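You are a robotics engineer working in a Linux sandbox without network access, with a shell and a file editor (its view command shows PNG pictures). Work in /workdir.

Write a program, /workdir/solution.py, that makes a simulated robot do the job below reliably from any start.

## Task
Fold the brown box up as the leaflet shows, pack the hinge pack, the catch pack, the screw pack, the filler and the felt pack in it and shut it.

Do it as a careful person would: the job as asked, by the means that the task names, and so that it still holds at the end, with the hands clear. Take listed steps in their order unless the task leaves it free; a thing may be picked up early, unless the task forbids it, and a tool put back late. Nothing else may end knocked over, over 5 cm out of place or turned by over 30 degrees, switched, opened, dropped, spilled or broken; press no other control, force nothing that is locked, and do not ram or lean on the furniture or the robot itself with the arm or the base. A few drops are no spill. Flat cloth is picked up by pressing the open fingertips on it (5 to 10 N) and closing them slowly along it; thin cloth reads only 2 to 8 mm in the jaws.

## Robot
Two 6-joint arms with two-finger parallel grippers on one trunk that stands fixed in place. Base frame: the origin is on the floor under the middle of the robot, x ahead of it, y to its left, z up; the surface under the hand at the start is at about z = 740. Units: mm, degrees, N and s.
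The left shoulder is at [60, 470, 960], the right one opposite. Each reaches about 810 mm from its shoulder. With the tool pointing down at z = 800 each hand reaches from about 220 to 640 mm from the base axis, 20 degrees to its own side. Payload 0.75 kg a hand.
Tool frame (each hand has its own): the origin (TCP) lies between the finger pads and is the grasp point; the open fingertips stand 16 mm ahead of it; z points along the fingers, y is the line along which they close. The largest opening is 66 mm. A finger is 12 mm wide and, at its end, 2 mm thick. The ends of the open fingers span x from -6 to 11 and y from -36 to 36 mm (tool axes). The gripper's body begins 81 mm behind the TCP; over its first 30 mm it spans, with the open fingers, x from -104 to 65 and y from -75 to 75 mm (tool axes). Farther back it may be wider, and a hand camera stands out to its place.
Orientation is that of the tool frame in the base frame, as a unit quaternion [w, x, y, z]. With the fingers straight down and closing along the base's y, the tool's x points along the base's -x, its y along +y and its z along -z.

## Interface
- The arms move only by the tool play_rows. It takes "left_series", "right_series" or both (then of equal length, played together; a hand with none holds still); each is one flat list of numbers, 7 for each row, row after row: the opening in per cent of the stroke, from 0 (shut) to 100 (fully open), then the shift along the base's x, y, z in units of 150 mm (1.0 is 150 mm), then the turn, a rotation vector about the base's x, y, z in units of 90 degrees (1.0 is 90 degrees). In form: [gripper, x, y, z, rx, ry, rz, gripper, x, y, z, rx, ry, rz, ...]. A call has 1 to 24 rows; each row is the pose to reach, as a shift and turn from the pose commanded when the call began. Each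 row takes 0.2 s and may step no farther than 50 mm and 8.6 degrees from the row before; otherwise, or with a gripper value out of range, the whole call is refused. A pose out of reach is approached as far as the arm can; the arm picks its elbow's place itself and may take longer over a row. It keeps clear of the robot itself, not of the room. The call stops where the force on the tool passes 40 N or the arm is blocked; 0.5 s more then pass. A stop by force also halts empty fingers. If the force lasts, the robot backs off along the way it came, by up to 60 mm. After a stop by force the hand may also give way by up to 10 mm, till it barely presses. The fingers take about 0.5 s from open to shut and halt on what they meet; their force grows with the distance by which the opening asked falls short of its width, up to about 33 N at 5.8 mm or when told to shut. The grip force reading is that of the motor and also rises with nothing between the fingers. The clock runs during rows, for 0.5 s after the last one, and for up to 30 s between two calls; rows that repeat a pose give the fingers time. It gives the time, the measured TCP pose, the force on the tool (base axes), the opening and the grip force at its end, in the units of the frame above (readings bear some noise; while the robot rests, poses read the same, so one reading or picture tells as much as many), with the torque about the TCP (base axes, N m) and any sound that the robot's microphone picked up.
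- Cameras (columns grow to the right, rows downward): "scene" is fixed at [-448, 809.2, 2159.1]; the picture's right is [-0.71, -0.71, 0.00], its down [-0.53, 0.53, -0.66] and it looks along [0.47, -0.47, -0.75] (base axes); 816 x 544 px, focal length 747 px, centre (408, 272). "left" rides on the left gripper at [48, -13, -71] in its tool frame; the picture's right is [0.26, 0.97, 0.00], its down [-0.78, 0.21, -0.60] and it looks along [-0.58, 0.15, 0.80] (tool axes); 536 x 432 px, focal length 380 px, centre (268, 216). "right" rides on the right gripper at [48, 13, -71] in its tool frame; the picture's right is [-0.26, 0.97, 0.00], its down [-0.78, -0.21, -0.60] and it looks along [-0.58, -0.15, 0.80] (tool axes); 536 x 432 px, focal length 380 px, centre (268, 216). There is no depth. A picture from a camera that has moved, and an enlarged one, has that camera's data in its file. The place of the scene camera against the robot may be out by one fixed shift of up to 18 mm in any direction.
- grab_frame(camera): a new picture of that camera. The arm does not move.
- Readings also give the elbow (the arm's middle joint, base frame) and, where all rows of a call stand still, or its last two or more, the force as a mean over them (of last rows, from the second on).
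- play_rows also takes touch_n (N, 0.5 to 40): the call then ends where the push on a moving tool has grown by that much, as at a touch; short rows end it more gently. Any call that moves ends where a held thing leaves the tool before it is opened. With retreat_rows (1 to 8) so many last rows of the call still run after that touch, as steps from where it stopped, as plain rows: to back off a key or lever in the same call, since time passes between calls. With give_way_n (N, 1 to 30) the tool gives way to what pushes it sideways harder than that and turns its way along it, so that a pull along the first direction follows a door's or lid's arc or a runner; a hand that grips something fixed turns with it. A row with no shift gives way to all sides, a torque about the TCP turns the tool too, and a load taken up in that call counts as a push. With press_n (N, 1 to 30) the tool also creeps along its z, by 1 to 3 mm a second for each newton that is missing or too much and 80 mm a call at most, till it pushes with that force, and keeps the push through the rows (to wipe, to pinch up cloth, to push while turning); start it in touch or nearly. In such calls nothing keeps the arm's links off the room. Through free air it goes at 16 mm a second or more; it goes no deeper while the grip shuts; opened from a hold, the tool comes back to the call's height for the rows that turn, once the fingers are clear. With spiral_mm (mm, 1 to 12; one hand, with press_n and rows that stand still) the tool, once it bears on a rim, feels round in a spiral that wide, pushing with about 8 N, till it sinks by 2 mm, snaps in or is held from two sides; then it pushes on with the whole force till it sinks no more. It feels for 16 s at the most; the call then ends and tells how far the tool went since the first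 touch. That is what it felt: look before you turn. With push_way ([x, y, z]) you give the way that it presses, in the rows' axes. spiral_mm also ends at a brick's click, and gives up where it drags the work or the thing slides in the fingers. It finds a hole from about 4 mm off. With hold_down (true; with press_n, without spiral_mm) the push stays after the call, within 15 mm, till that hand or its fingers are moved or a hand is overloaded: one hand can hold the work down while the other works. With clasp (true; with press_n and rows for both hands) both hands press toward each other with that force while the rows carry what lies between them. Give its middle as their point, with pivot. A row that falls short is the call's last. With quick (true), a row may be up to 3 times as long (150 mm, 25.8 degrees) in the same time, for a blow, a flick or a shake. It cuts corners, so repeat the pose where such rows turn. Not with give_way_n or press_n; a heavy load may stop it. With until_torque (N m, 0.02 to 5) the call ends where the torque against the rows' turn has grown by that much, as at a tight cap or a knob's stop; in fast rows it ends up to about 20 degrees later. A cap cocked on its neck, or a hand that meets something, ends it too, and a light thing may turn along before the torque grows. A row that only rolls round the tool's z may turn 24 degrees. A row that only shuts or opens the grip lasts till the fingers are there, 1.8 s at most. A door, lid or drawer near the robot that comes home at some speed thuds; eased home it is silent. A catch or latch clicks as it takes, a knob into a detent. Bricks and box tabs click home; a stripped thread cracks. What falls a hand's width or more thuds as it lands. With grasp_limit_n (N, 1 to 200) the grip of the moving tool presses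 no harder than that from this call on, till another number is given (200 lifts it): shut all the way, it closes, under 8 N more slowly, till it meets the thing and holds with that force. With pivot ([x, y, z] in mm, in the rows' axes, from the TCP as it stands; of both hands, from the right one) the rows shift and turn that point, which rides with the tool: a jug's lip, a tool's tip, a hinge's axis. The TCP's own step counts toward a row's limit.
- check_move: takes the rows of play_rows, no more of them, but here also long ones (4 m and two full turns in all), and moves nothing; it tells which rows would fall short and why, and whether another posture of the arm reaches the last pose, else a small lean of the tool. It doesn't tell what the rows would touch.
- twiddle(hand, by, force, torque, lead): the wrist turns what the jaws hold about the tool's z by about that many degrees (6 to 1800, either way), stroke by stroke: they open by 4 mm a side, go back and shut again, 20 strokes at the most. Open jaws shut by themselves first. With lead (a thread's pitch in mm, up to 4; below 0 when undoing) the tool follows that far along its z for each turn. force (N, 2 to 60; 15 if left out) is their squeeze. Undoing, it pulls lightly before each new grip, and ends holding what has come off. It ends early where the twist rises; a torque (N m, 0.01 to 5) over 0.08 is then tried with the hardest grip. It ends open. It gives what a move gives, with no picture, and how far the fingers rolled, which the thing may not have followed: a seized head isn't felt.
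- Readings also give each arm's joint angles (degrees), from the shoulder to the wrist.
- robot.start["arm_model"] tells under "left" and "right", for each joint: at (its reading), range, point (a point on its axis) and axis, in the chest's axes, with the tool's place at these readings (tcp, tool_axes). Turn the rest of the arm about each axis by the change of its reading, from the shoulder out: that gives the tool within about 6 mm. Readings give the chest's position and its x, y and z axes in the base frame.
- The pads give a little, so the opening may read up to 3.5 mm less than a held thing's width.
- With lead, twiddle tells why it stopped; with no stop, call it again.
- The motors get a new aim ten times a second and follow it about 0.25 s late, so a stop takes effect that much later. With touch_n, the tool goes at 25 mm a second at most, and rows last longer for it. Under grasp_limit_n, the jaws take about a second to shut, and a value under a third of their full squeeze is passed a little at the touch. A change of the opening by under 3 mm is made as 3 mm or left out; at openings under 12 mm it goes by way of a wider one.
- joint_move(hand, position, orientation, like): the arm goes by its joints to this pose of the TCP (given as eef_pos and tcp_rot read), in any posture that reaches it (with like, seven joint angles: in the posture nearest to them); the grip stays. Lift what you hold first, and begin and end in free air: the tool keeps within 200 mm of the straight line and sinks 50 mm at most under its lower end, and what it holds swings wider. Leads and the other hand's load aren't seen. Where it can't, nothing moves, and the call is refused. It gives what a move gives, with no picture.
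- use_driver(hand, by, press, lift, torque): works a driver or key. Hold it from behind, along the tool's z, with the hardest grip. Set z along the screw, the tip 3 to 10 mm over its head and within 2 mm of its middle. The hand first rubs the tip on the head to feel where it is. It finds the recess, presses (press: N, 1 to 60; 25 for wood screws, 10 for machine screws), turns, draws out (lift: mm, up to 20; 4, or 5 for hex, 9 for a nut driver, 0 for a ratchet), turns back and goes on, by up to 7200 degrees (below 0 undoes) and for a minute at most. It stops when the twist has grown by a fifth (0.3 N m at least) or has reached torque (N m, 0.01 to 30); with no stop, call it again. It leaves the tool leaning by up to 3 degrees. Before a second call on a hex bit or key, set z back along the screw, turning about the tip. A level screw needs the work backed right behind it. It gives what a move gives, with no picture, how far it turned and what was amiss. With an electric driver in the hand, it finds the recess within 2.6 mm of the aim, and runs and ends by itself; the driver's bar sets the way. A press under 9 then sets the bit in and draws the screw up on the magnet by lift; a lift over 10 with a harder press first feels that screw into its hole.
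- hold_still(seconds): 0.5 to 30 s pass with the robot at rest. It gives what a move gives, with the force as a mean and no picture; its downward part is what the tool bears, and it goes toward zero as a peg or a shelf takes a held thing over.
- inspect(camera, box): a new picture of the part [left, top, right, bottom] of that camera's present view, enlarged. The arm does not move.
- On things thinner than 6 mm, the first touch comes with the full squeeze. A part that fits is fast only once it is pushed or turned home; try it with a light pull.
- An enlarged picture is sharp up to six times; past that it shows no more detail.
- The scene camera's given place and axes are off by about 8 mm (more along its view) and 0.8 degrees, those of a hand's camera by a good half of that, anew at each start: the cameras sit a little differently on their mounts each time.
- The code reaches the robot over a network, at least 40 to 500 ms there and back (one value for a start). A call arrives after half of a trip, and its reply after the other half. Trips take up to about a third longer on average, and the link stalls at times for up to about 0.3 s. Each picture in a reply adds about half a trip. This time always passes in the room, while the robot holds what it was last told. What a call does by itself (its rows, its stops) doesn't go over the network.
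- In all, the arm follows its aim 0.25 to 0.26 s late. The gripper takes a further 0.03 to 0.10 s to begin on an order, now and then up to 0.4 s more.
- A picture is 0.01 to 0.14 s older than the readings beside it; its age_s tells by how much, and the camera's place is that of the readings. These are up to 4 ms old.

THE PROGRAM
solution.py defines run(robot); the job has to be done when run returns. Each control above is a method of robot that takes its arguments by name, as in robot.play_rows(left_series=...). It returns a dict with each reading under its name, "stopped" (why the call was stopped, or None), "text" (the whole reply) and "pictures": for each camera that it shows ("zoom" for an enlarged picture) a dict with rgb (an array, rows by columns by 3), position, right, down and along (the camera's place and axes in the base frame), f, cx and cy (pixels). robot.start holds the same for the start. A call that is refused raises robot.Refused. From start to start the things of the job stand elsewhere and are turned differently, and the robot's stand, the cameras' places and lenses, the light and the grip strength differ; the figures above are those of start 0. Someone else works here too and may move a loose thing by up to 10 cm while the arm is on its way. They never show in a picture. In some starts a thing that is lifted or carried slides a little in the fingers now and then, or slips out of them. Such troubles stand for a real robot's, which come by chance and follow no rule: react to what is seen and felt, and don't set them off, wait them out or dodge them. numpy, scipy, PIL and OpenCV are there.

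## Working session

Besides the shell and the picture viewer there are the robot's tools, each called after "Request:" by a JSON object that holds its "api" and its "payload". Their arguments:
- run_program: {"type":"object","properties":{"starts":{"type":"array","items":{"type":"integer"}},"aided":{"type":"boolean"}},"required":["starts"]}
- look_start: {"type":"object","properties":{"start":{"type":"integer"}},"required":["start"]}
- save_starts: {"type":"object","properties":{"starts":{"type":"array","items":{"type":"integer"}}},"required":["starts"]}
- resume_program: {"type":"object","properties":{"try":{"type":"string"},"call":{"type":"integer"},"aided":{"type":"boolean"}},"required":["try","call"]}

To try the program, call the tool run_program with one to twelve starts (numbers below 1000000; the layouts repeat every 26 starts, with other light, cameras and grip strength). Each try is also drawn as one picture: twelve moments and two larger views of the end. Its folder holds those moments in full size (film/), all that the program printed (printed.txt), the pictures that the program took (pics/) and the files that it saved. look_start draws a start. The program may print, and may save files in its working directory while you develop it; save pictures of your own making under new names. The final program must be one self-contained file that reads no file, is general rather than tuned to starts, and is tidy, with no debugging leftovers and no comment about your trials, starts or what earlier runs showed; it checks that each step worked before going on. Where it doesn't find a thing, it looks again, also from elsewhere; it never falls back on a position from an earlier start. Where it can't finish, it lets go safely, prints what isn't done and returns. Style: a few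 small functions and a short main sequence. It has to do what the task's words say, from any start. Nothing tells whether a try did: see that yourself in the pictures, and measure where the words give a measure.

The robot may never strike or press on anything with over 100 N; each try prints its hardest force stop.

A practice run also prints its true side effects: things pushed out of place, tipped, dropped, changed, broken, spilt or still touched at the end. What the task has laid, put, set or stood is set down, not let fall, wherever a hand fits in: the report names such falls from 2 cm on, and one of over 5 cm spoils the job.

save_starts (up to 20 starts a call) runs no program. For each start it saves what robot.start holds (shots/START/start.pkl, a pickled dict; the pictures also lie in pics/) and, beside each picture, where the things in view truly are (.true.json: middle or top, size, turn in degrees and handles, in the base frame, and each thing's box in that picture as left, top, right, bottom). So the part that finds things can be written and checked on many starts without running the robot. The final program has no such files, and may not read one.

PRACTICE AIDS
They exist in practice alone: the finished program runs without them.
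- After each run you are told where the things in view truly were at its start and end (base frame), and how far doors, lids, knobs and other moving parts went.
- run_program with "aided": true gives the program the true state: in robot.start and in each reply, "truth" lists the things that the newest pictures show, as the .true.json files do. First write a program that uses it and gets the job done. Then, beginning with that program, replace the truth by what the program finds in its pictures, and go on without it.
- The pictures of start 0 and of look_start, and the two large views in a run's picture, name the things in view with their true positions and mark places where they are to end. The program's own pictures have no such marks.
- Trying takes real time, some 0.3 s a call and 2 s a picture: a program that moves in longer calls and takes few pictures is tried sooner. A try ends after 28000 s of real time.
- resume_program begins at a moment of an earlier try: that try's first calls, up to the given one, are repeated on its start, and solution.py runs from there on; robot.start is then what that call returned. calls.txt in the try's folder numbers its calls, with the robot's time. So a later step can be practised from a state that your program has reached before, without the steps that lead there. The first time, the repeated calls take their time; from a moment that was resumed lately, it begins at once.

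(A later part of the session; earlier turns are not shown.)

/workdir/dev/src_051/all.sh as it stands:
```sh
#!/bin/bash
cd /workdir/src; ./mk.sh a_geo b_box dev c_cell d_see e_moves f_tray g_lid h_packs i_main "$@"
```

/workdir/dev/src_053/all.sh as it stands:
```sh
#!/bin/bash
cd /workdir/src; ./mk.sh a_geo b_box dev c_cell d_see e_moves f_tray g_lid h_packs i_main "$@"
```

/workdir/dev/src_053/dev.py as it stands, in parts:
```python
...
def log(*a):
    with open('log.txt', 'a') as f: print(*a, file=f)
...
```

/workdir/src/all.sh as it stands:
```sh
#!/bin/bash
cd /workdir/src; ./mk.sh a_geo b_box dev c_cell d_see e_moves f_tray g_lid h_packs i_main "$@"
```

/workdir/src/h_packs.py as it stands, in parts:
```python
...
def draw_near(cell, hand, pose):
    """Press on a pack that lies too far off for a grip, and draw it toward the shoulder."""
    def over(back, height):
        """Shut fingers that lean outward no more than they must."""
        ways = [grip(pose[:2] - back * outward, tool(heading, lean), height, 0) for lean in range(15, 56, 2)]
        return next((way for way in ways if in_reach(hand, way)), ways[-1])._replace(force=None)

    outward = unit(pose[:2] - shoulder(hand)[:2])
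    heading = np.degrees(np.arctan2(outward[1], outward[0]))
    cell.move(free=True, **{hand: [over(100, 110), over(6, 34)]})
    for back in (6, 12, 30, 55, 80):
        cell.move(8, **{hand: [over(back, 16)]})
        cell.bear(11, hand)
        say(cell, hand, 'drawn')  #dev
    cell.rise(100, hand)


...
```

```bash
cd /workdir/src; sed -i 's/over(100, 110), over(6, 34)/over(100, 110), over(9, 34)/; s/for back in (6, 12, 30, 55, 80):/for back in (9, 15, 32, 56, 80):/; s/for lean in range(15, 56, 2)\]/for lean in range(15, 50, 2)]/' h_packs.py; ./all.sh
cat > /workdir/src/sum.sh <<'E'
#!/bin/bash
# sum.sh run : steps that were repeated, troubles, final angles
cd /workdir/runs; for d in $1_start*; do echo "${d#*_}: $(grep ' STEP ' $d/log.txt | cut -d' ' -f3- | grep -v -E 'aside|move the box' | sort | uniq -c | awk '($1>1 && $0!~/an ear/) || $1>4' | tr -s ' ' | tr '\n' ';') moves $(grep -c 'STEP move the box' $d/log.txt) | $(grep -E 'TROUBLE|STOPPED' $d/log.txt | sed -E 's/stopped in row [0-9]+ //; s/the force on the tool passed its limit/force/; s/\(the readings.*//; s/; the commanded.*//' | cut -c1-90 | tr '\n' ';') | $(grep contents $d/log.txt | cut -d' ' -f2 | tr '\n' ' ')| $(grep LOOK $d/log.txt | tail -1 | sed -E 's/.*\| true//; s/.* t[0-9]+ //')"; done
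E
chmod +x /workdir/src/sum.sh; /workdir/src/sum.sh 055 | cut -c1-200
```

```text
start11:  3 fold the far side; 2 fold the near side; moves 10 | 87 TROUBLE move the screw pack aside the screw pack is not between the fingers; | 3212 2511 2494 1378 1741 | top=80 back=88 front=90 inn
start15:  2 fold the far side; 2 pack the catch pack; 2 roll the front wall; moves 6 | 340 TROUBLE roll the front wall (right hand): force at 40 N ;604 TROUBLE pack the catch pack (right hand): the he
start16:  2 fold the far side; moves 8 |  | 3121 2803 2657 1492 1959 | top=82 back=89 front=90 inner=97 ear+-=90 ear--=90 ear++=90 flap=87 ear-+=90
start17:  moves 7 |  | 3066 2758 2773 1676 1473 | top=80 front=90 back=90 inner=99 ear++=90 flap=88 ear-+=90 ear+-=90 lid=92
start18:  moves 8 | 112 TROUBLE move the hinge pack aside the hinge pack is not between the fingers; | 3212 2800 2589 1496 1764 | top=83 back=88 front=90 inner=96 flap=86 ear++=90 ear+-=90 ear--=90 ea
start19:  moves 0 | 110 TROUBLE move the catch pack aside the catch pack is not between the fingers;120 TROUBLE move the catch pack aside the catch pack is out of reach;127 TROUBLE move the catch pack
start26:  moves 7 |  | 3280 2733 2896 1227 1805 | top=80 front=90 back=88 inner=99 ear-+=90 flap=86 ear--=90 ear++=90 ear+-=90
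start29:  2 fold the far wing; moves 11 |  | 3165 2641 2611 1490 1834 | top=81 front=90 back=88 inner=98 ear++=90 flap=86 ear-+=90 ear+-=90 ear--=90
start34:  5 fold an ear; 2 fold the near side; moves 4 | STOPPED could not fold an ear; | | ear-+=-22 ear--=90
start5:  2 fold the far side; moves 8 |  | 3018 2895 2899 1500 1743 | top=83 front=90 back=88 inner=97 ear-+=90 flap=86 ear++=90 ear+-=90 ear--=90 lid=94
start9:  moves 8 |  | 3072 2888 2463 1380 1871 | top=83 front=90 inner=96 ear++=90 flap=88 back=90 ear-+=90 ear+-=90 ear--=90 lid=92
```

Request:
{"api": "run_program", "payload": {"starts": [27,28,30,32,33,36,38,39,40,45,60,55], "aided": true}}

```text
start 27: the program ran to its end; ended at 1604 s after 833 calls; force stops 0; side effects: none; picture: runs/058_start27/film.png
truly, at the start (base frame, mm): brown box middle [407.0, 13.0, 741.0], turned 170.0 degrees; hinge pack middle [354.0, 287.0, 750.0], turned 129.0 degrees; brown box inside top [407.0, 11.0, 743.0], turned 170.0 degrees; catch pack middle [364.0, -474.0, 750.0], turned -135.0 degrees; screw pack middle [477.0, 304.0, 750.0], turned -156.0 degrees; filler middle [455.0, -459.0, 750.0], turned 169.0 degrees; felt pack middle [325.0, -393.0, 749.0], turned 177.0 degrees; brown box lid middle [361.0, -234.0, 741.0], turned to 0.0 degrees (shut 90.0, open 0.0); brown box right lid wing middle [245.0, -216.0, 741.0], turned to 0.0 degrees (shut 90.0, open 0.0); brown box lid flap middle [340.0, -350.0, 741.0], turned to 0.0 degrees (shut 90.0, open 0.0); brown box back wall middle [384.0, -113.0, 741.0], turned to -0.0 degrees (shut 90.0, open 0.0); brown box left lid wing middle [477.0, -259.0, 741.0], turned to 0.0 degrees (shut 90.0, open 0.0); brown box right side middle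 [281.0, 36.0, 741.0], turned to 0.0 degrees (shut 90.0, open 0.0); brown box right back ear middle [258.0, -89.0, 741.0], turned to 0.0 degrees (shut 90.0, open 0.0); brown box left back ear middle [510.0, -136.0, 741.0], turned to 0.0 degrees (shut 90.0, open 0.0); brown box right front ear middle [304.0, 162.0, 741.0], turned to -0.0 degrees (shut 90.0, open 0.0)
truly, at the end (base frame, mm): brown box middle [389.0, -4.0, 741.0], turned -180.0 degrees; brown box wall top middle [388.0, 94.0, 795.0], turned to 83.3 degrees (shut 90.0, open 0.0); brown box front wall middle [388.0, 98.0, 768.0], turned to 89.6 degrees (shut 90.0, open 0.0); brown box back wall middle [389.0, -107.0, 768.0], turned to 87.8 degrees (shut 90.0, open 0.0); brown box inner wall middle [388.0, 91.0, 769.0], turned to 96.8 degrees (shut 90.0, open 0.0); brown box lid middle [389.0, -11.0, 791.0], turned to 94.2 degrees (shut 90.0, open 0.0); brown box left side middle [490.0, -3.0, 768.0], turned to 89.9 degrees (shut 90.0, open 0.0); brown box right lid wing middle [294.0, -9.0, 770.0], turned to 96.4 degrees (shut 90.0, open 0.0); brown box right side middle [287.0, -5.0, 768.0], turned to 89.6 degrees (shut 90.0, open 0.0)
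truly, parts that move: brown box lid turns from 90 (shut) to 0 (open) degrees: 0 at the start, -2.5 to 94.2 on the way, 94.2 at the end; brown box right lid wing turns from 90 (shut) to 0 (open) degrees: 0 at the start, 0 to 163.1 on the way, 96.4 at the end; brown box lid flap turns from 90 (shut) to 0 (open) degrees: 0 at the start, -8.7 to 107.8 on the way, 84.6 at the end; brown box back wall turns from 90 (shut) to 0 (open) degrees: -0 at the start, -0.5 to 90.5 on the way, 87.8 at the end; brown box left lid wing turns from 90 (shut) to 0 (open) degrees: 0 at the start, 0 to 167.3 on the way, 99.8 at the end; brown box right side turns from 90 (shut) to 0 (open) degrees: 0 at the start, 0 to 147.3 on the way, 89.6 at the end; brown box right back ear turns from 90 (shut) to 0 (open) degrees: 0 at the start, -29.6 to 145.6 on the way, 89.6 at the end; brown box left back ear turns from 90 (shut) to 0 (open) degrees: 0 at the start, -73.8 to 146.4 on the way, 89.5 at the end

start 28: the program ran to its end; ended at 1801 s after 860 calls; force stops 1, the hardest at 41 N; side effects: none; picture: runs/058_start28/film.png
truly, at the start (base frame, mm): brown box middle [468.0, 38.0, 741.0], turned 156.0 degrees; hinge pack middle [289.0, 433.0, 750.0], turned 8.0 degrees; brown box inside top [467.0, 36.0, 743.0], turned 156.0 degrees; catch pack middle [321.0, -406.0, 750.0], turned 109.0 degrees; screw pack middle [565.0, 418.0, 750.0], turned -169.0 degrees; filler middle [578.0, -290.0, 750.0], turned -135.0 degrees; felt pack middle [665.0, -335.0, 749.0], turned -153.0 degrees; brown box lid middle [364.0, -191.0, 741.0], turned to 0.0 degrees (shut 90.0, open 0.0); brown box right lid wing middle [255.0, -145.0, 741.0], turned to 0.0 degrees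 (shut 90.0, open 0.0); brown box back wall middle [415.0, -79.0, 741.0], turned to -0.0 degrees (shut 90.0, open 0.0); brown box right back ear middle [299.0, -25.0, 741.0], turned to 0.0 degrees (shut 90.0, open 0.0); brown box right front ear middle [404.0, 207.0, 741.0], turned to -0.0 degrees (shut 90.0, open 0.0); brown box right side middle [351.0, 91.0, 741.0], turned to 0.0 degrees (shut 90.0, open 0.0); brown box lid flap middle [315.0, -299.0, 741.0], turned to 0.0 degrees (shut 90.0, open 0.0); brown box left lid wing middle [470.0, -243.0, 741.0], turned to 0.0 degrees (shut 90.0, open 0.0); brown box left back ear middle [532.0, -131.0, 741.0], turned to 0.0 degrees (shut 90.0, open 0.0)
truly, at the end (base frame, mm): brown box wall top middle [389.0, 102.0, 795.0], turned to 80.0 degrees (shut 90.0, open 0.0); brown box back wall middle [391.0, -99.0, 768.0], turned to 87.8 degrees (shut 90.0, open 0.0); brown box front wall middle [389.0, 105.0, 768.0], turned to 89.6 degrees (shut 90.0, open 0.0); brown box inner wall middle [389.0, 98.0, 770.0], turned to 99.1 degrees (shut 90.0, open 0.0); brown box lid middle [390.0, -4.0, 791.0], turned to 94.2 degrees (shut 90.0, open 0.0); brown box left lid wing middle [484.0, 0.0, 770.0], turned to 98.0 degrees (shut 90.0, open 0.0); brown box right lid wing middle [295.0, -1.0, 770.0], turned to 96.4 degrees (shut 90.0, open 0.0); brown box left side middle [491.0, 4.0, 768.0], turned to 89.9 degrees (shut 90.0, open 0.0); brown box right side middle [288.0, 3.0, 768.0], turned to 89.6 degrees (shut 90.0, open 0.0)
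truly, parts that move: brown box lid turns from 90 (shut) to 0 (open) degrees: 0 at the start, -2.2 to 94.2 on the way, 94.2 at the end; brown box right lid wing turns from 90 (shut) to 0 (open) degrees: 0 at the start, 0 to 162.7 on the way, 96.4 at the end; brown box back wall turns from 90 (shut) to 0 (open) degrees: -0 at the start, -0.6 to 90.5 on the way, 87.8 at the end; brown box right back ear turns from 90 (shut) to 0 (open) degrees: 0 at the start, -50.6 to 138.4 on the way, 89.5 at the end; brown box right front ear turns from 90 (shut) to 0 (open) degrees: -0 at the start, -50.7 to 147.3 on the way, 89.6 at the end; brown box right side turns from 90 (shut) to 0 (open) degrees: 0 at the start, 0 to 152.4 on the way, 89.6 at the end; brown box lid flap turns from 90 (shut) to 0 (open) degrees: 0 at the start, -8.7 to 114.2 on the way, 85.7 at the end; brown box left lid wing turns from 90 (shut) to 0 (open) degrees: 0 at the start, 0 to 164.7 on the way, 98 at the end
While trying to move the filler aside: stopped in row 3 (right hand): the held thing left the tool; the commanded pose is now the measured one
While trying to fold the near wing: stopped in row 10 (right hand): the force on the tool passed its limit at 41 N (the readings are from after the stop); the commanded pose is now the measured one

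start 30: the program ran to its end; ended at 1239 s after 699 calls; force stops 0; side effects: none; picture: runs/058_start30/film.png
truly, at the start (base frame, mm): brown box middle [494.0, 23.0, 741.0], turned 178.0 degrees; hinge pack middle [683.0, 285.0, 750.0], turned -14.0 degrees; brown box inside top [494.0, 21.0, 743.0], turned 178.0 degrees; catch pack middle [459.0, -490.0, 750.0], turned -93.0 degrees; screw pack middle [433.0, 388.0, 750.0], turned 15.0 degrees; filler middle [365.0, -443.0, 750.0], turned 84.0 degrees; felt pack middle [325.0, -356.0, 749.0], turned 35.0 degrees; brown box right lid wing middle [367.0, -227.0, 741.0], turned to 0.0 degrees (shut 90.0, open 0.0); brown box right front ear middle [371.0, 155.0, 741.0], turned to -0.0 degrees (shut 90.0, open 0.0); brown box right side middle [366.0, 28.0, 741.0], turned to 0.0 degrees (shut 90.0, open 0.0); brown box right back ear middle [361.0, -99.0, 741.0], turned to 0.0 degrees (shut 90.0, open 0.0); brown box lid middle [485.0, -228.0, 741.0], turned to 0.0 degrees (shut 90.0, open 0.0); brown box lid flap middle [480.0, -346.0, 741.0], turned to 0.0 degrees (shut 90.0, open 0.0); brown box front wall middle [499.0, 151.0, 741.0], turned to -0.0 degrees (shut 90.0, open 0.0); brown box wall top middle [500.0, 181.0, 741.0], turned to -0.0 degrees (shut 90.0, open 0.0); brown box back wall middle [489.0, -105.0, 741.0], turned to -0.0 degrees (shut 90.0, open 0.0)
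truly, at the end (base frame, mm): brown box wall top middle [389.0, 97.0, 795.0], turned to 81.4 degrees (shut 90.0, open 0.0); brown box front wall middle [389.0, 101.0, 768.0], turned to 89.5 degrees (shut 90.0, open 0.0); brown box back wall middle [385.0, -104.0, 768.0], turned to 87.8 degrees (shut 90.0, open 0.0); brown box inner wall middle [388.0, 94.0, 769.0], turned to 97.7 degrees (shut 90.0, open 0.0); brown box lid middle [387.0, -8.0, 791.0], turned to 94.2 degrees (shut 90.0, open 0.0); brown box left side middle [488.0, -3.0, 768.0], turned to 89.9 degrees (shut 90.0, open 0.0); brown box right lid wing middle [292.0, -4.0, 770.0], turned to 96.0 degrees (shut 90.0, open 0.0); brown box right side middle [285.0, 1.0, 768.0], turned to 89.6 degrees (shut 90.0, open 0.0)
truly, parts that move: brown box right lid wing turns from 90 (shut) to 0 (open) degrees: 0 at the start, 0 to 162.7 on the way, 96 at the end; brown box right front ear turns from 90 (shut) to 0 (open) degrees: -0 at the start, -41.8 to 145.1 on the way, 89.6 at the end; brown box right side turns from 90 (shut) to 0 (open) degrees: 0 at the start, 0 to 150.1 on the way, 89.6 at the end; brown box right back ear turns from 90 (shut) to 0 (open) degrees: 0 at the start, -41.7 to 141.7 on the way, 89.5 at the end; brown box lid turns from 90 (shut) to 0 (open) degrees: 0 at the start, -2.5 to 94.2 on the way, 94.2 at the end; brown box lid flap turns from 90 (shut) to 0 (open) degrees: 0 at the start, -8.5 to 110.1 on the way, 85.7 at the end; brown box front wall turns from 90 (shut) to 0 (open) degrees: -0 at the start, -0 to 90.5 on the way, 89.5 at the end; brown box wall top turns from 90 (shut) to 0 (open) degrees: -0 at the start, -0.2 to 98.2 on the way, 81.4 at the end

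start 32: the program ran to its end; ended at 1512 s after 813 calls; force stops 0; side effects: none; picture: runs/058_start32/film.png
truly, at the start (base frame, mm): brown box middle [421.0, -54.0, 741.0], turned 171.0 degrees; hinge pack middle [365.0, 342.0, 750.0], turned 180.0 degrees; brown box inside top [421.0, -56.0, 743.0], turned 171.0 degrees; catch pack middle [410.0, -580.0, 750.0], turned 99.0 degrees; screw pack middle [376.0, 232.0, 750.0], turned -108.0 degrees; filler middle [609.0, -388.0, 750.0], turned 121.0 degrees; felt pack middle [676.0, -508.0, 749.0], turned 146.0 degrees; brown box right side middle [294.0, -35.0, 741.0], turned to 0.0 degrees (shut 90.0, open 0.0); brown box right front ear middle [314.0, 91.0, 741.0], turned to -0.0 degrees (shut 90.0, open 0.0); brown box front wall middle [440.0, 73.0, 741.0], turned to -0.0 degrees (shut 90.0, open 0.0); brown box wall top middle [445.0, 102.0, 741.0], turned to -0.0 degrees (shut 90.0, open 0.0); brown box inner wall middle [449.0, 131.0, 741.0], turned to -0.0 degrees (shut 90.0, open 0.0); brown box right back ear middle [276.0, -161.0, 741.0], turned to 0.0 degrees (shut 90.0, open 0.0); brown box back wall middle [402.0, -181.0, 741.0], turned to -0.0 degrees (shut 90.0, open 0.0); brown box left side middle [548.0, -73.0, 741.0], turned to 0.0 degrees (shut 90.0, open 0.0); brown box left front ear middle [567.0, 53.0, 741.0], turned to -0.0 degrees (shut 90.0, open 0.0)
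truly, at the end (base frame, mm): brown box wall top middle [393.0, 101.0, 795.0], turned to 83.0 degrees (shut 90.0, open 0.0); brown box front wall middle [393.0, 104.0, 768.0], turned to 89.5 degrees (shut 90.0, open 0.0); brown box back wall middle [393.0, -100.0, 768.0], turned to 89.4 degrees (shut 90.0, open 0.0); brown box inner wall middle [393.0, 97.0, 769.0], turned to 96.9 degrees (shut 90.0, open 0.0); brown box lid middle [393.0, -3.0, 791.0], turned to 92.6 degrees (shut 90.0, open 0.0); brown box left lid wing middle [487.0, -1.0, 770.0], turned to 99.9 degrees (shut 90.0, open 0.0); brown box left side middle [495.0, 2.0, 768.0], turned to 89.5 degrees (shut 90.0, open 0.0); brown box right lid wing middle [299.0, 0.0, 770.0], turned to 96.6 degrees (shut 90.0, open 0.0); brown box right side middle [291.0, 2.0, 768.0], turned to 89.5 degrees (shut 90.0, open 0.0)
truly, parts that move: brown box right side turns from 90 (shut) to 0 (open) degrees: 0 at the start, 0 to 148.7 on the way, 89.5 at the end; brown box right front ear turns from 90 (shut) to 0 (open) degrees: -0 at the start, -36.4 to 145.4 on the way, 89.6 at the end; brown box front wall turns from 90 (shut) to 0 (open) degrees: -0 at the start, -0 to 90.5 on the way, 89.5 at the end; brown box wall top turns from 90 (shut) to 0 (open) degrees: -0 at the start, -0.3 to 98.3 on the way, 83 at the end; brown box inner wall turns from 90 (shut) to 0 (open) degrees: -0 at the start, -0.2 to 110.4 on the way, 96.9 at the end; brown box right back ear turns from 90 (shut) to 0 (open) degrees: 0 at the start, -36.3 to 149.9 on the way, 89.6 at the end; brown box back wall turns from 90 (shut) to 0 (open) degrees: -0 at the start, -0.2 to 90.5 on the way, 89.4 at the end; brown box left side turns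 from 90 (shut) to 0 (open) degrees: 0 at the start, 0 to 159.2 on the way, 89.5 at the end
While trying to move the felt pack aside: the felt pack is not between the fingers

start 33: the program ran to its end; ended at 1308 s after 726 calls; force stops 0; side effects: none; picture: runs/058_start33/film.png
truly, at the start (base frame, mm): brown box middle [386.0, 116.0, 741.0], turned 174.0 degrees; hinge pack middle [409.0, 420.0, 750.0], turned 177.0 degrees; brown box inside top [386.0, 114.0, 743.0], turned 174.0 degrees; catch pack middle [625.0, -321.0, 750.0], turned 171.0 degrees; screw pack middle [538.0, 436.0, 750.0], turned 33.0 degrees; filler middle [660.0, -407.0, 750.0], turned 132.0 degrees; felt pack middle [303.0, -437.0, 749.0], turned -122.0 degrees; brown box lid middle [362.0, -134.0, 741.0], turned to 0.0 degrees (shut 90.0, open 0.0); brown box left lid wing middle [479.0, -149.0, 741.0], turned to 0.0 degrees (shut 90.0, open 0.0); brown box lid flap middle [350.0, -252.0, 741.0], turned to 0.0 degrees (shut 90.0, open 0.0); brown box right side middle [258.0, 128.0, 741.0], turned to 0.0 degrees (shut 90.0, open 0.0); brown box right lid wing middle [244.0, -127.0, 741.0], turned to 0.0 degrees (shut 90.0, open 0.0); brown box back wall middle [373.0, -12.0, 741.0], turned to -0.0 degrees (shut 90.0, open 0.0); brown box front wall middle [398.0, 243.0, 741.0], turned to -0.0 degrees (shut 90.0, open 0.0); brown box right back ear middle [246.0, 1.0, 741.0], turned to 0.0 degrees (shut 90.0, open 0.0); brown box left back ear middle [501.0, -24.0, 741.0], turned to 0.0 degrees (shut 90.0, open 0.0)
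truly, at the end (base frame, mm): brown box wall top middle [402.0, 101.0, 795.0], turned to 82.7 degrees (shut 90.0, open 0.0); brown box front wall middle [402.0, 105.0, 768.0], turned to 89.5 degrees (shut 90.0, open 0.0); brown box inner wall middle [402.0, 97.0, 769.0], turned to 96.5 degrees (shut 90.0, open 0.0); brown box back wall middle [401.0, -100.0, 768.0], turned to 87.8 degrees (shut 90.0, open 0.0); brown box lid middle [401.0, -4.0, 791.0], turned to 94.2 degrees (shut 90.0, open 0.0); brown box right side middle [300.0, 3.0, 768.0], turned to 89.6 degrees (shut 90.0, open 0.0); brown box right lid wing middle [307.0, -1.0, 770.0], turned to 96.2 degrees (shut 90.0, open 0.0); leaflet middle [736.0, 142.0, 873.0], turned -80.0 degrees; brown box left side middle [503.0, 2.0, 768.0], turned to 90.0 degrees (shut 90.0, open 0.0)
truly, parts that move: brown box lid turns from 90 (shut) to 0 (open) degrees: 0 at the start, -2.3 to 94.2 on the way, 94.2 at the end; brown box left lid wing turns from 90 (shut) to 0 (open) degrees: 0 at the start, 0 to 165.2 on the way, 98.4 at the end; brown box lid flap turns from 90 (shut) to 0 (open) degrees: 0 at the start, -8.9 to 116 on the way, 85.7 at the end; brown box right side turns from 90 (shut) to 0 (open) degrees: 0 at the start, 0 to 149.5 on the way, 89.6 at the end; brown box right lid wing turns from 90 (shut) to 0 (open) degrees: 0 at the start, 0 to 163.3 on the way, 96.2 at the end; brown box back wall turns from 90 (shut) to 0 (open) degrees: -0 at the start, -0.3 to 90.5 on the way, 87.8 at the end; brown box front wall turns from 90 (shut) to 0 (open) degrees: -0 at the start, -0 to 90.5 on the way, 89.5 at the end; brown box right back ear turns from 90 (shut) to 0 (open) degrees: 0 at the start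, -39.3 to 138.2 on the way, 89.5 at the end

start 36: the program ran to its end; ended at 1560 s after 861 calls; force stops 0; side effects: none; picture: runs/058_start36/film.png
truly, at the start (base frame, mm): brown box middle [443.0, -12.0, 741.0], turned 165.0 degrees; hinge pack middle [680.0, 359.0, 750.0], turned -136.0 degrees; brown box inside top [443.0, -13.0, 743.0], turned 165.0 degrees; catch pack middle [614.0, -418.0, 750.0], turned -11.0 degrees; screw pack middle [382.0, 484.0, 750.0], turned -102.0 degrees; filler middle [470.0, -471.0, 750.0], turned 3.0 degrees; felt pack middle [320.0, -451.0, 749.0], turned 56.0 degrees; brown box right side middle [320.0, 23.0, 741.0], turned to 0.0 degrees (shut 90.0, open 0.0); brown box right front ear middle [354.0, 145.0, 741.0], turned to -0.0 degrees (shut 90.0, open 0.0); brown box lid middle [376.0, -254.0, 741.0], turned to 0.0 degrees (shut 90.0, open 0.0); brown box left lid wing middle [489.0, -289.0, 741.0], turned to 0.0 degrees (shut 90.0, open 0.0); brown box front wall middle [477.0, 112.0, 741.0], turned to -0.0 degrees (shut 90.0, open 0.0); brown box lid flap middle [345.0, -368.0, 741.0], turned to 0.0 degrees (shut 90.0, open 0.0); brown box wall top middle [485.0, 141.0, 741.0], turned to -0.0 degrees (shut 90.0, open 0.0); brown box back wall middle [409.0, -135.0, 741.0], turned to -0.0 degrees (shut 90.0, open 0.0); brown box inner wall middle [493.0, 169.0, 741.0], turned to 0.0 degrees (shut 90.0, open 0.0)
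truly, at the end (base frame, mm): brown box wall top middle [395.0, 104.0, 795.0], turned to 85.5 degrees (shut 90.0, open 0.0); brown box front wall middle [395.0, 107.0, 768.0], turned to 89.5 degrees (shut 90.0, open 0.0); brown box back wall middle [396.0, -98.0, 768.0], turned to 87.8 degrees (shut 90.0, open 0.0); brown box inner wall middle [395.0, 100.0, 769.0], turned to 94.5 degrees (shut 90.0, open 0.0); brown box lid middle [395.0, -2.0, 791.0], turned to 94.2 degrees (shut 90.0, open 0.0); brown box right lid wing middle [300.0, 0.0, 770.0], turned to 95.8 degrees (shut 90.0, open 0.0); brown box left side middle [497.0, 6.0, 768.0], turned to 89.8 degrees (shut 90.0, open 0.0); brown box right side middle [294.0, 4.0, 768.0], turned to 89.6 degrees (shut 90.0, open 0.0)
truly, parts that move: brown box right side turns from 90 (shut) to 0 (open) degrees: 0 at the start, 0 to 148.9 on the way, 89.6 at the end; brown box right front ear turns from 90 (shut) to 0 (open) degrees: -0 at the start, -36.9 to 147.6 on the way, 89.6 at the end; brown box lid turns from 90 (shut) to 0 (open) degrees: 0 at the start, -2.5 to 94.2 on the way, 94.2 at the end; brown box left lid wing turns from 90 (shut) to 0 (open) degrees: 0 at the start, 0 to 164.4 on the way, 98.1 at the end; brown box front wall turns from 90 (shut) to 0 (open) degrees: -0 at the start, -0 to 90.5 on the way, 89.5 at the end; brown box lid flap turns from 90 (shut) to 0 (open) degrees: 0 at the start, -8.8 to 114.8 on the way, 84.6 at the end; brown box wall top turns from 90 (shut) to 0 (open) degrees: -0 at the start, -0.3 to 98.2 on the way, 85.5 at the end; brown box back wall turns from 90 (shut) to 0 (open) degrees: -0 at the start, -0.5 to 90.5 on the way, 87.8 at the end

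start 38: the program ran to its end; ended at 1502 s after 793 calls; force stops 0; side effects: none; picture: runs/058_start38/film.png
truly, at the start (base frame, mm): brown box middle [363.0, -31.0, 741.0], turned 175.0 degrees; hinge pack middle [290.0, 309.0, 750.0], turned 56.0 degrees; brown box inside top [363.0, -33.0, 743.0], turned 175.0 degrees; catch pack middle [458.0, -492.0, 750.0], turned 64.0 degrees; screw pack middle [575.0, 331.0, 750.0], turned -131.0 degrees; filler middle [549.0, -555.0, 750.0], turned -7.0 degrees; felt pack middle [540.0, -446.0, 749.0], turned -6.0 degrees; brown box front wall middle [375.0, 96.0, 741.0], turned to -0.0 degrees (shut 90.0, open 0.0); brown box lid middle [340.0, -282.0, 741.0], turned to 0.0 degrees (shut 90.0, open 0.0); brown box wall top middle [378.0, 126.0, 741.0], turned to -0.0 degrees (shut 90.0, open 0.0); brown box left lid wing middle [457.0, -296.0, 741.0], turned to 0.0 degrees (shut 90.0, open 0.0); brown box inner wall middle [381.0, 155.0, 741.0], turned to 0.0 degrees (shut 90.0, open 0.0); brown box right side middle [236.0, -20.0, 741.0], turned to 0.0 degrees (shut 90.0, open 0.0); brown box right front ear middle [248.0, 107.0, 741.0], turned to -0.0 degrees (shut 90.0, open 0.0); brown box back wall middle [351.0, -159.0, 741.0], turned to -0.0 degrees (shut 90.0, open 0.0); brown box left side middle [491.0, -43.0, 741.0], turned to 0.0 degrees (shut 90.0, open 0.0)
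truly, at the end (base frame, mm): brown box wall top middle [393.0, 99.0, 795.0], turned to 85.3 degrees (shut 90.0, open 0.0); brown box front wall middle [393.0, 102.0, 768.0], turned to 89.5 degrees (shut 90.0, open 0.0); brown box back wall middle [393.0, -102.0, 768.0], turned to 87.8 degrees (shut 90.0, open 0.0); brown box inner wall middle [393.0, 95.0, 769.0], turned to 93.9 degrees (shut 90.0, open 0.0); brown box lid middle [393.0, -7.0, 791.0], turned to 94.2 degrees (shut 90.0, open 0.0); brown box left lid wing middle [486.0, -4.0, 770.0], turned to 100.5 degrees (shut 90.0, open 0.0); brown box left side middle [495.0, 1.0, 768.0], turned to 89.6 degrees (shut 90.0, open 0.0); brown box right lid wing middle [298.0, -4.0, 770.0], turned to 96.1 degrees (shut 90.0, open 0.0); brown box right side middle [291.0, 0.0, 768.0], turned to 89.6 degrees (shut 90.0, open 0.0)
truly, parts that move: brown box front wall turns from 90 (shut) to 0 (open) degrees: -0 at the start, -0 to 90.5 on the way, 89.5 at the end; brown box lid turns from 90 (shut) to 0 (open) degrees: 0 at the start, -2.5 to 94.2 on the way, 94.2 at the end; brown box wall top turns from 90 (shut) to 0 (open) degrees: -0 at the start, -0.4 to 98 on the way, 85.3 at the end; brown box left lid wing turns from 90 (shut) to 0 (open) degrees: 0 at the start, 0 to 168.5 on the way, 100.5 at the end; brown box inner wall turns from 90 (shut) to 0 (open) degrees: 0 at the start, 0 to 109.5 on the way, 93.9 at the end; brown box right side turns from 90 (shut) to 0 (open) degrees: 0 at the start, 0 to 150.4 on the way, 89.6 at the end; brown box right front ear turns from 90 (shut) to 0 (open) degrees: -0 at the start, -42.9 to 144.3 on the way, 89.6 at the end; brown box back wall turns from 90 (shut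) to 0 (open) degrees: -0 at the start, -0.2 to 90.5 on the way, 87.8 at the end
While trying to pack the catch pack: the catch pack is not between the fingers

start 39: the program ran to its end; ended at 1516 s after 837 calls; force stops 0; side effects: none; picture: runs/058_start39/film.png
truly, at the start (base frame, mm): brown box middle [448.0, 103.0, 741.0], turned 159.0 degrees; hinge pack middle [311.0, 301.0, 750.0], turned 10.0 degrees; brown box inside top [448.0, 102.0, 743.0], turned 159.0 degrees; catch pack middle [408.0, -501.0, 750.0], turned 56.0 degrees; screw pack middle [483.0, 411.0, 750.0], turned 64.0 degrees; filler middle [678.0, -486.0, 750.0], turned 141.0 degrees; felt pack middle [513.0, -368.0, 749.0], turned 26.0 degrees; brown box right side middle [329.0, 149.0, 741.0], turned to 0.0 degrees (shut 90.0, open 0.0); brown box right back ear middle [283.0, 30.0, 741.0], turned to 0.0 degrees (shut 90.0, open 0.0); brown box back wall middle [402.0, -17.0, 741.0], turned to -0.0 degrees (shut 90.0, open 0.0); brown box right front ear middle [375.0, 268.0, 741.0], turned to -0.0 degrees (shut 90.0, open 0.0); brown box front wall middle [494.0, 223.0, 741.0], turned to -0.0 degrees (shut 90.0, open 0.0); brown box lid flap middle [316.0, -242.0, 741.0], turned to 0.0 degrees (shut 90.0, open 0.0); brown box right lid wing middle [247.0, -92.0, 741.0], turned to 0.0 degrees (shut 90.0, open 0.0); brown box left lid wing middle [467.0, -177.0, 741.0], turned to 0.0 degrees (shut 90.0, open 0.0); brown box lid middle [358.0, -131.0, 741.0], turned to 0.0 degrees (shut 90.0, open 0.0)
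truly, at the end (base frame, mm): brown box middle [394.0, 3.0, 741.0], turned -178.0 degrees; brown box wall top middle [391.0, 102.0, 795.0], turned to 84.8 degrees (shut 90.0, open 0.0); brown box front wall middle [391.0, 105.0, 768.0], turned to 89.5 degrees (shut 90.0, open 0.0); brown box inner wall middle [391.0, 98.0, 769.0], turned to 94.3 degrees (shut 90.0, open 0.0); brown box back wall middle [397.0, -99.0, 768.0], turned to 88.2 degrees (shut 90.0, open 0.0); brown box lid middle [394.0, -3.0, 791.0], turned to 93.7 degrees (shut 90.0, open 0.0); brown box left lid wing middle [488.0, 2.0, 770.0], turned to 99.1 degrees (shut 90.0, open 0.0); brown box left side middle [496.0, 6.0, 768.0], turned to 89.6 degrees (shut 90.0, open 0.0); brown box right lid wing middle [299.0, -3.0, 770.0], turned to 96.7 degrees (shut 90.0, open 0.0); brown box right side middle [292.0, 1.0, 768.0], turned to 89.6 degrees (shut 90.0, open 0.0)
truly, parts that move: brown box right side turns from 90 (shut) to 0 (open) degrees: 0 at the start, 0 to 149 on the way, 89.6 at the end; brown box right back ear turns from 90 (shut) to 0 (open) degrees: 0 at the start, -37 to 150.8 on the way, 89.5 at the end; brown box back wall turns from 90 (shut) to 0 (open) degrees: -0 at the start, -0.2 to 90.5 on the way, 88.2 at the end; brown box right front ear turns from 90 (shut) to 0 (open) degrees: -0 at the start, -37 to 142.1 on the way, 89.6 at the end; brown box front wall turns from 90 (shut) to 0 (open) degrees: -0 at the start, -0 to 90.5 on the way, 89.5 at the end; brown box lid flap turns from 90 (shut) to 0 (open) degrees: 0 at the start, -9.8 to 109.5 on the way, 86.2 at the end; brown box right lid wing turns from 90 (shut) to 0 (open) degrees: 0 at the start, 0 to 162.9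 on the way, 96.7 at the end; brown box left lid wing turns from 90 (shut) to 0 (open) degrees: 0 at the start, 0 to 166.2 on the way, 99.1 at the end

start 40: the program ran to its end; ended at 1527 s after 812 calls; force stops 0; side effects: none; picture: runs/058_start40/film.png
truly, at the start (base frame, mm): brown box middle [422.0, 117.0, 741.0], turned 158.0 degrees; hinge pack middle [359.0, 513.0, 750.0], turned -87.0 degrees; catch pack middle [286.0, -440.0, 750.0], turned 72.0 degrees; screw pack middle [618.0, 377.0, 750.0], turned 10.0 degrees; filler middle [639.0, -210.0, 750.0], turned -22.0 degrees; felt pack middle [714.0, -359.0, 749.0], turned -150.0 degrees; brown box front wall middle [469.0, 236.0, 741.0], turned to -0.0 degrees (shut 90.0, open 0.0); brown box wall top middle [480.0, 264.0, 741.0], turned to -0.0 degrees (shut 90.0, open 0.0); brown box inner wall middle [491.0, 291.0, 741.0], turned to 0.0 degrees (shut 90.0, open 0.0); brown box right front ear middle [350.0, 283.0, 741.0], turned to -0.0 degrees (shut 90.0, open 0.0); brown box left front ear middle [588.0, 189.0, 741.0], turned to -0.0 degrees (shut 90.0, open 0.0); brown box right side middle [303.0, 164.0, 741.0], turned to 0.0 degrees (shut 90.0, open 0.0); brown box lid middle [330.0, -117.0, 741.0], turned to 0.0 degrees (shut 90.0, open 0.0); brown box lid flap middle [286.0, -227.0, 741.0], turned to 0.0 degrees (shut 90.0, open 0.0); brown box left side middle [541.0, 70.0, 741.0], turned to 0.0 degrees (shut 90.0, open 0.0); brown box left lid wing middle [438.0, -163.0, 741.0], turned to 0.0 degrees (shut 90.0, open 0.0)
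truly, at the end (base frame, mm): brown box wall top middle [392.0, 100.0, 795.0], turned to 82.4 degrees (shut 90.0, open 0.0); brown box front wall middle [392.0, 104.0, 768.0], turned to 89.5 degrees (shut 90.0, open 0.0); brown box back wall middle [392.0, -101.0, 768.0], turned to 87.8 degrees (shut 90.0, open 0.0); brown box inner wall middle [392.0, 96.0, 769.0], turned to 96.7 degrees (shut 90.0, open 0.0); brown box lid middle [392.0, -5.0, 791.0], turned to 94.2 degrees (shut 90.0, open 0.0); brown box left lid wing middle [486.0, -3.0, 770.0], turned to 99.1 degrees (shut 90.0, open 0.0); brown box right lid wing middle [297.0, -2.0, 770.0], turned to 96.4 degrees (shut 90.0, open 0.0); brown box left side middle [494.0, 1.0, 768.0], turned to 89.8 degrees (shut 90.0, open 0.0); brown box right side middle [290.0, 2.0, 768.0], turned to 89.6 degrees (shut 90.0, open 0.0)
truly, parts that move: brown box front wall turns from 90 (shut) to 0 (open) degrees: -0 at the start, -0 to 90.5 on the way, 89.5 at the end; brown box wall top turns from 90 (shut) to 0 (open) degrees: -0 at the start, -0.3 to 98.2 on the way, 82.4 at the end; brown box inner wall turns from 90 (shut) to 0 (open) degrees: 0 at the start, 0 to 111.2 on the way, 96.7 at the end; brown box right front ear turns from 90 (shut) to 0 (open) degrees: -0 at the start, -52.4 to 145.5 on the way, 89.6 at the end; brown box left front ear turns from 90 (shut) to 0 (open) degrees: -0 at the start, -72 to 144.5 on the way, 89.6 at the end; brown box right side turns from 90 (shut) to 0 (open) degrees: 0 at the start, 0 to 152.9 on the way, 89.6 at the end; brown box lid turns from 90 (shut) to 0 (open) degrees: 0 at the start, -2.4 to 94.2 on the way, 94.2 at the end; brown box lid flap turns from 90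 (shut) to 0 (open) degrees: 0 at the start, -9.1 to 107.4 on the way, 85.7 at the end

start 45: the program ran to its end; ended at 1700 s after 763 calls; force stops 0; side effects: none; picture: runs/058_start45/film.png
truly, at the start (base frame, mm): brown box middle [424.0, 56.0, 741.0], turned 161.0 degrees; hinge pack middle [296.0, 300.0, 750.0], turned 50.0 degrees; brown box inside top [424.0, 54.0, 743.0], turned 161.0 degrees; catch pack middle [714.0, -393.0, 750.0], turned 82.0 degrees; screw pack middle [528.0, 461.0, 750.0], turned 136.0 degrees; filler middle [605.0, -447.0, 750.0], turned -76.0 degrees; felt pack middle [408.0, -520.0, 749.0], turned -115.0 degrees; brown box right side middle [303.0, 98.0, 741.0], turned to 0.0 degrees (shut 90.0, open 0.0); brown box right front ear middle [345.0, 218.0, 741.0], turned to -0.0 degrees (shut 90.0, open 0.0); brown box front wall middle [466.0, 177.0, 741.0], turned to -0.0 degrees (shut 90.0, open 0.0); brown box right back ear middle [262.0, -23.0, 741.0], turned to 0.0 degrees (shut 90.0, open 0.0); brown box wall top middle [476.0, 205.0, 741.0], turned to -0.0 degrees (shut 90.0, open 0.0); brown box inner wall middle [486.0, 233.0, 741.0], turned to 0.0 degrees (shut 90.0, open 0.0); brown box back wall middle [382.0, -65.0, 741.0], turned to -0.0 degrees (shut 90.0, open 0.0); wide door rail middle [383.0, -953.0, 755.0], turned -90.0 degrees; brown box left side middle [546.0, 14.0, 741.0], turned to 0.0 degrees (shut 90.0, open 0.0)
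truly, at the end (base frame, mm): brown box wall top middle [406.0, 97.0, 795.0], turned to 84.3 degrees (shut 90.0, open 0.0); brown box back wall middle [404.0, -104.0, 768.0], turned to 87.8 degrees (shut 90.0, open 0.0); brown box front wall middle [406.0, 100.0, 768.0], turned to 89.6 degrees (shut 90.0, open 0.0); brown box inner wall middle [406.0, 94.0, 769.0], turned to 96.0 degrees (shut 90.0, open 0.0); brown box lid middle [405.0, -9.0, 791.0], turned to 94.2 degrees (shut 90.0, open 0.0); brown box right lid wing middle [310.0, -5.0, 770.0], turned to 95.9 degrees (shut 90.0, open 0.0); brown box left side middle [506.0, -3.0, 768.0], turned to 89.9 degrees (shut 90.0, open 0.0); brown box right side middle [303.0, 0.0, 768.0], turned to 89.6 degrees (shut 90.0, open 0.0)
truly, parts that move: brown box right side turns from 90 (shut) to 0 (open) degrees: 0 at the start, 0 to 152 on the way, 89.6 at the end; brown box right front ear turns from 90 (shut) to 0 (open) degrees: -0 at the start, -49.2 to 146.9 on the way, 89.6 at the end; brown box front wall turns from 90 (shut) to 0 (open) degrees: -0 at the start, -0 to 90.5 on the way, 89.6 at the end; brown box right back ear turns from 90 (shut) to 0 (open) degrees: 0 at the start, -49.2 to 146.3 on the way, 89.5 at the end; brown box wall top turns from 90 (shut) to 0 (open) degrees: -0 at the start, -0.3 to 98.2 on the way, 84.3 at the end; brown box inner wall turns from 90 (shut) to 0 (open) degrees: 0 at the start, 0 to 110.5 on the way, 96 at the end; brown box back wall turns from 90 (shut) to 0 (open) degrees: -0 at the start, -0.3 to 90.5 on the way, 87.8 at the end; brown box left side turns from 90 (shut) to 0 (open) degrees: 0 at the start, 0 to 158.9 on the way, 89.9 at the end

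start 60: the program ran to its end; ended at 1551 s after 766 calls; force stops 0; side effects: none; picture: runs/058_start60/film.png
truly, at the start (base frame, mm): brown box middle [468.0, 31.0, 741.0], turned 160.0 degrees; hinge pack middle [496.0, 341.0, 750.0], turned -167.0 degrees; brown box inside top [468.0, 29.0, 743.0], turned 160.0 degrees; catch pack middle [675.0, -322.0, 750.0], turned 95.0 degrees; screw pack middle [625.0, 399.0, 750.0], turned 32.0 degrees; filler middle [511.0, -556.0, 750.0], turned -68.0 degrees; felt pack middle [432.0, -441.0, 749.0], turned 124.0 degrees; brown box right side middle [348.0, 74.0, 741.0], turned to 0.0 degrees (shut 90.0, open 0.0); brown box lid middle [384.0, -206.0, 741.0], turned to 0.0 degrees (shut 90.0, open 0.0); brown box right front ear middle [391.0, 194.0, 741.0], turned to -0.0 degrees (shut 90.0, open 0.0); brown box right back ear middle [305.0, -46.0, 741.0], turned to 0.0 degrees (shut 90.0, open 0.0); brown box lid flap middle [344.0, -317.0, 741.0], turned to 0.0 degrees (shut 90.0, open 0.0); brown box left lid wing middle [494.0, -249.0, 741.0], turned to 0.0 degrees (shut 90.0, open 0.0); brown box front wall middle [511.0, 152.0, 741.0], turned to -0.0 degrees (shut 90.0, open 0.0); brown box back wall middle [425.0, -90.0, 741.0], turned to -0.0 degrees (shut 90.0, open 0.0); brown box right lid wing middle [272.0, -169.0, 741.0], turned to 0.0 degrees (shut 90.0, open 0.0)
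truly, at the end (base frame, mm): brown box wall top middle [398.0, 98.0, 795.0], turned to 83.3 degrees (shut 90.0, open 0.0); brown box front wall middle [398.0, 102.0, 768.0], turned to 89.5 degrees (shut 90.0, open 0.0); brown box inner wall middle [398.0, 94.0, 769.0], turned to 95.9 degrees (shut 90.0, open 0.0); brown box back wall middle [402.0, -103.0, 768.0], turned to 87.8 degrees (shut 90.0, open 0.0); brown box lid middle [400.0, -7.0, 791.0], turned to 94.2 degrees (shut 90.0, open 0.0); brown box left side middle [502.0, 2.0, 768.0], turned to 89.9 degrees (shut 90.0, open 0.0); brown box left lid wing middle [494.0, -2.0, 770.0], turned to 99.7 degrees (shut 90.0, open 0.0); brown box right lid wing middle [306.0, -6.0, 770.0], turned to 96.5 degrees (shut 90.0, open 0.0); brown box right side middle [299.0, -2.0, 768.0], turned to 89.8 degrees (shut 90.0, open 0.0)
truly, parts that move: brown box right side turns from 90 (shut) to 0 (open) degrees: 0 at the start, -0.2 to 148.6 on the way, 89.8 at the end; brown box lid turns from 90 (shut) to 0 (open) degrees: 0 at the start, -2.4 to 94.2 on the way, 94.2 at the end; brown box right front ear turns from 90 (shut) to 0 (open) degrees: -0 at the start, -35.5 to 143.2 on the way, 89.6 at the end; brown box right back ear turns from 90 (shut) to 0 (open) degrees: 0 at the start, -35.4 to 146.2 on the way, 89.5 at the end; brown box lid flap turns from 90 (shut) to 0 (open) degrees: 0 at the start, -8.7 to 120.2 on the way, 85.7 at the end; brown box left lid wing turns from 90 (shut) to 0 (open) degrees: 0 at the start, 0 to 167.7 on the way, 99.7 at the end; brown box front wall turns from 90 (shut) to 0 (open) degrees: -0 at the start, -0 to 90.5 on the way, 89.5 at the end; brown box back wall turns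 from 90 (shut) to 0 (open) degrees: -0 at the start, -0.2 to 90.5 on the way, 87.8 at the end
While trying to pack the screw pack: stopped in row 5 (left hand): the held thing left the tool; the commanded pose is now the measured one

start 55: the program ran to its end; ended at 1623 s after 826 calls; force stops 0; side effects: none; picture: runs/058_start55/film.png
truly, at the start (base frame, mm): brown box middle [443.0, 4.0, 741.0], turned -163.0 degrees; hinge pack middle [336.0, 322.0, 750.0], turned -19.0 degrees; brown box inside top [444.0, 2.0, 743.0], turned -163.0 degrees; catch pack middle [391.0, -407.0, 750.0], turned 102.0 degrees; screw pack middle [468.0, 445.0, 750.0], turned -107.0 degrees; filler middle [684.0, -393.0, 750.0], turned -176.0 degrees; felt pack middle [316.0, -300.0, 749.0], turned 162.0 degrees; brown box right lid wing middle [404.0, -274.0, 741.0], turned to 0.0 degrees (shut 90.0, open 0.0); brown box right back ear middle [358.0, -155.0, 741.0], turned to 0.0 degrees (shut 90.0, open 0.0); brown box lid middle [516.0, -237.0, 741.0], turned to 0.0 degrees (shut 90.0, open 0.0); brown box back wall middle [480.0, -119.0, 741.0], turned to -0.0 degrees (shut 90.0, open 0.0); brown box lid flap middle [550.0, -350.0, 741.0], turned to 0.0 degrees (shut 90.0, open 0.0); brown box right front ear middle [284.0, 89.0, 741.0], turned to -0.0 degrees (shut 90.0, open 0.0); brown box right side middle [321.0, -33.0, 741.0], turned to 0.0 degrees (shut 90.0, open 0.0); brown box front wall middle [406.0, 127.0, 741.0], turned to -0.0 degrees (shut 90.0, open 0.0); brown box wall top middle [398.0, 155.0, 741.0], turned to -0.0 degrees (shut 90.0, open 0.0)
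truly, at the end (base frame, mm): brown box wall top middle [388.0, 101.0, 795.0], turned to 82.9 degrees (shut 90.0, open 0.0); brown box front wall middle [388.0, 105.0, 768.0], turned to 89.5 degrees (shut 90.0, open 0.0); brown box inner wall middle [388.0, 98.0, 769.0], turned to 96.4 degrees (shut 90.0, open 0.0); brown box back wall middle [392.0, -99.0, 768.0], turned to 88.5 degrees (shut 90.0, open 0.0); brown box lid middle [390.0, -4.0, 791.0], turned to 93.5 degrees (shut 90.0, open 0.0); brown box left lid wing middle [483.0, 1.0, 770.0], turned to 100.9 degrees (shut 90.0, open 0.0); brown box left side middle [491.0, 5.0, 768.0], turned to 89.9 degrees (shut 90.0, open 0.0); brown box right lid wing middle [295.0, -2.0, 770.0], turned to 95.6 degrees (shut 90.0, open 0.0); brown box right side middle [288.0, 1.0, 768.0], turned to 89.5 degrees (shut 90.0, open 0.0)
truly, parts that move: brown box right lid wing turns from 90 (shut) to 0 (open) degrees: 0 at the start, 0 to 160.2 on the way, 95.6 at the end; brown box right back ear turns from 90 (shut) to 0 (open) degrees: 0 at the start, -52.1 to 146.2 on the way, 89.5 at the end; brown box lid turns from 90 (shut) to 0 (open) degrees: 0 at the start, -2.4 to 93.5 on the way, 93.5 at the end; brown box back wall turns from 90 (shut) to 0 (open) degrees: -0 at the start, -0.4 to 90.5 on the way, 88.5 at the end; brown box lid flap turns from 90 (shut) to 0 (open) degrees: 0 at the start, -9.6 to 112.7 on the way, 86.3 at the end; brown box right front ear turns from 90 (shut) to 0 (open) degrees: -0 at the start, -52.1 to 148.9 on the way, 89.6 at the end; brown box right side turns from 90 (shut) to 0 (open) degrees: 0 at the start, 0 to 152.8 on the way, 89.5 at the end; brown box front wall turns from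 90 (shut) to 0 (open) degrees: -0 at the start, -0 to 90.5 on the way, 89.5 at the end
While trying to move the hinge pack aside: the hinge pack is not between the fingers
```

```bash
cd /workdir/src
rm -rf ../dev/src_058; cp -r /workdir/src /workdir/dev/src_058; ./sum.sh 058 | sed -E 's/ear[+-][+-]=(89|90) *//g; s/ +/ /g' | cut -c1-330
```

```text
start27: 2 fold the far side; 2 fold the flap; moves 9 | | 2915 2715 2468 1641 1758 | top=83 front=90 back=88 inner=97 flap=85 
start28: 2 fold the far side; 2 fold the near wing; moves 10 | 91 TROUBLE move the filler aside (right hand): the held thing left the tool;554 TROUBLE fold the near wing (right hand): force at 41 N ; | 3007 2525 2739 1265 1729 | top=80 back=88 front=90 inner=99 flap=86 
start30: moves 6 | | 3183 2615 2652 1675 1814 | top=81 front=90 back=88 inner=98 flap=86 
start32: moves 10 | 115 TROUBLE move the felt pack aside the felt pack is not between the fingers; | 3188 2759 2658 1696 1707 | top=83 front=90 back=89 inner=97 flap=87 
start33: moves 8 | | 2775 2650 2488 1673 1598 | top=83 front=90 inner=96 back=88 flap=86 
start36: 2 fold the near side; 2 fold the near wing; moves 11 | | 2548 2883 2526 1292 1648 | top=86 front=90 back=88 inner=94 flap=85 
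start38: 2 fold the near side; 2 fold the near wing; 2 pack the catch pack; moves 6 | 658 TROUBLE pack the catch pack the catch pack is not between the fingers; | 2926 -120 2679 2519 1567 1578 | top=85 front=90 back=88 inner=94 flap=86 lid=94
start39: 2 fold the far wing; 2 fold the near side; moves 8 | | 3016 2661 2658 1691 1614 | top=85 front=90 inner=94 back=88 flap=86 
start40: 2 fold the flap; moves 10 | | 2910 2862 2705 1321 2028 | top=82 front=90 back=88 inner=97 flap=86 
start45: 2 fold the near side; moves 8 | | 3015 2668 2767 1255 1695 | top=84 back=88 front=90 inner=96 flap=84 lid=94
start55: 2 fold the far side; 2 fold the far wing; moves 8 | 89 TROUBLE move the hinge pack aside the hinge pack is not between the fingers; | 2916 2680 2621 1682 1774 | top=83 front=90 inner=96 flap=86 back=88 
start60: 2 pack the screw pack; moves 8 | 647 TROUBLE pack the screw pack (left hand): the held thing left the tool; | 3220 2727 137 2777 1271 1737 | top=83 front=90 inner=96 back=88 flap=86 
```

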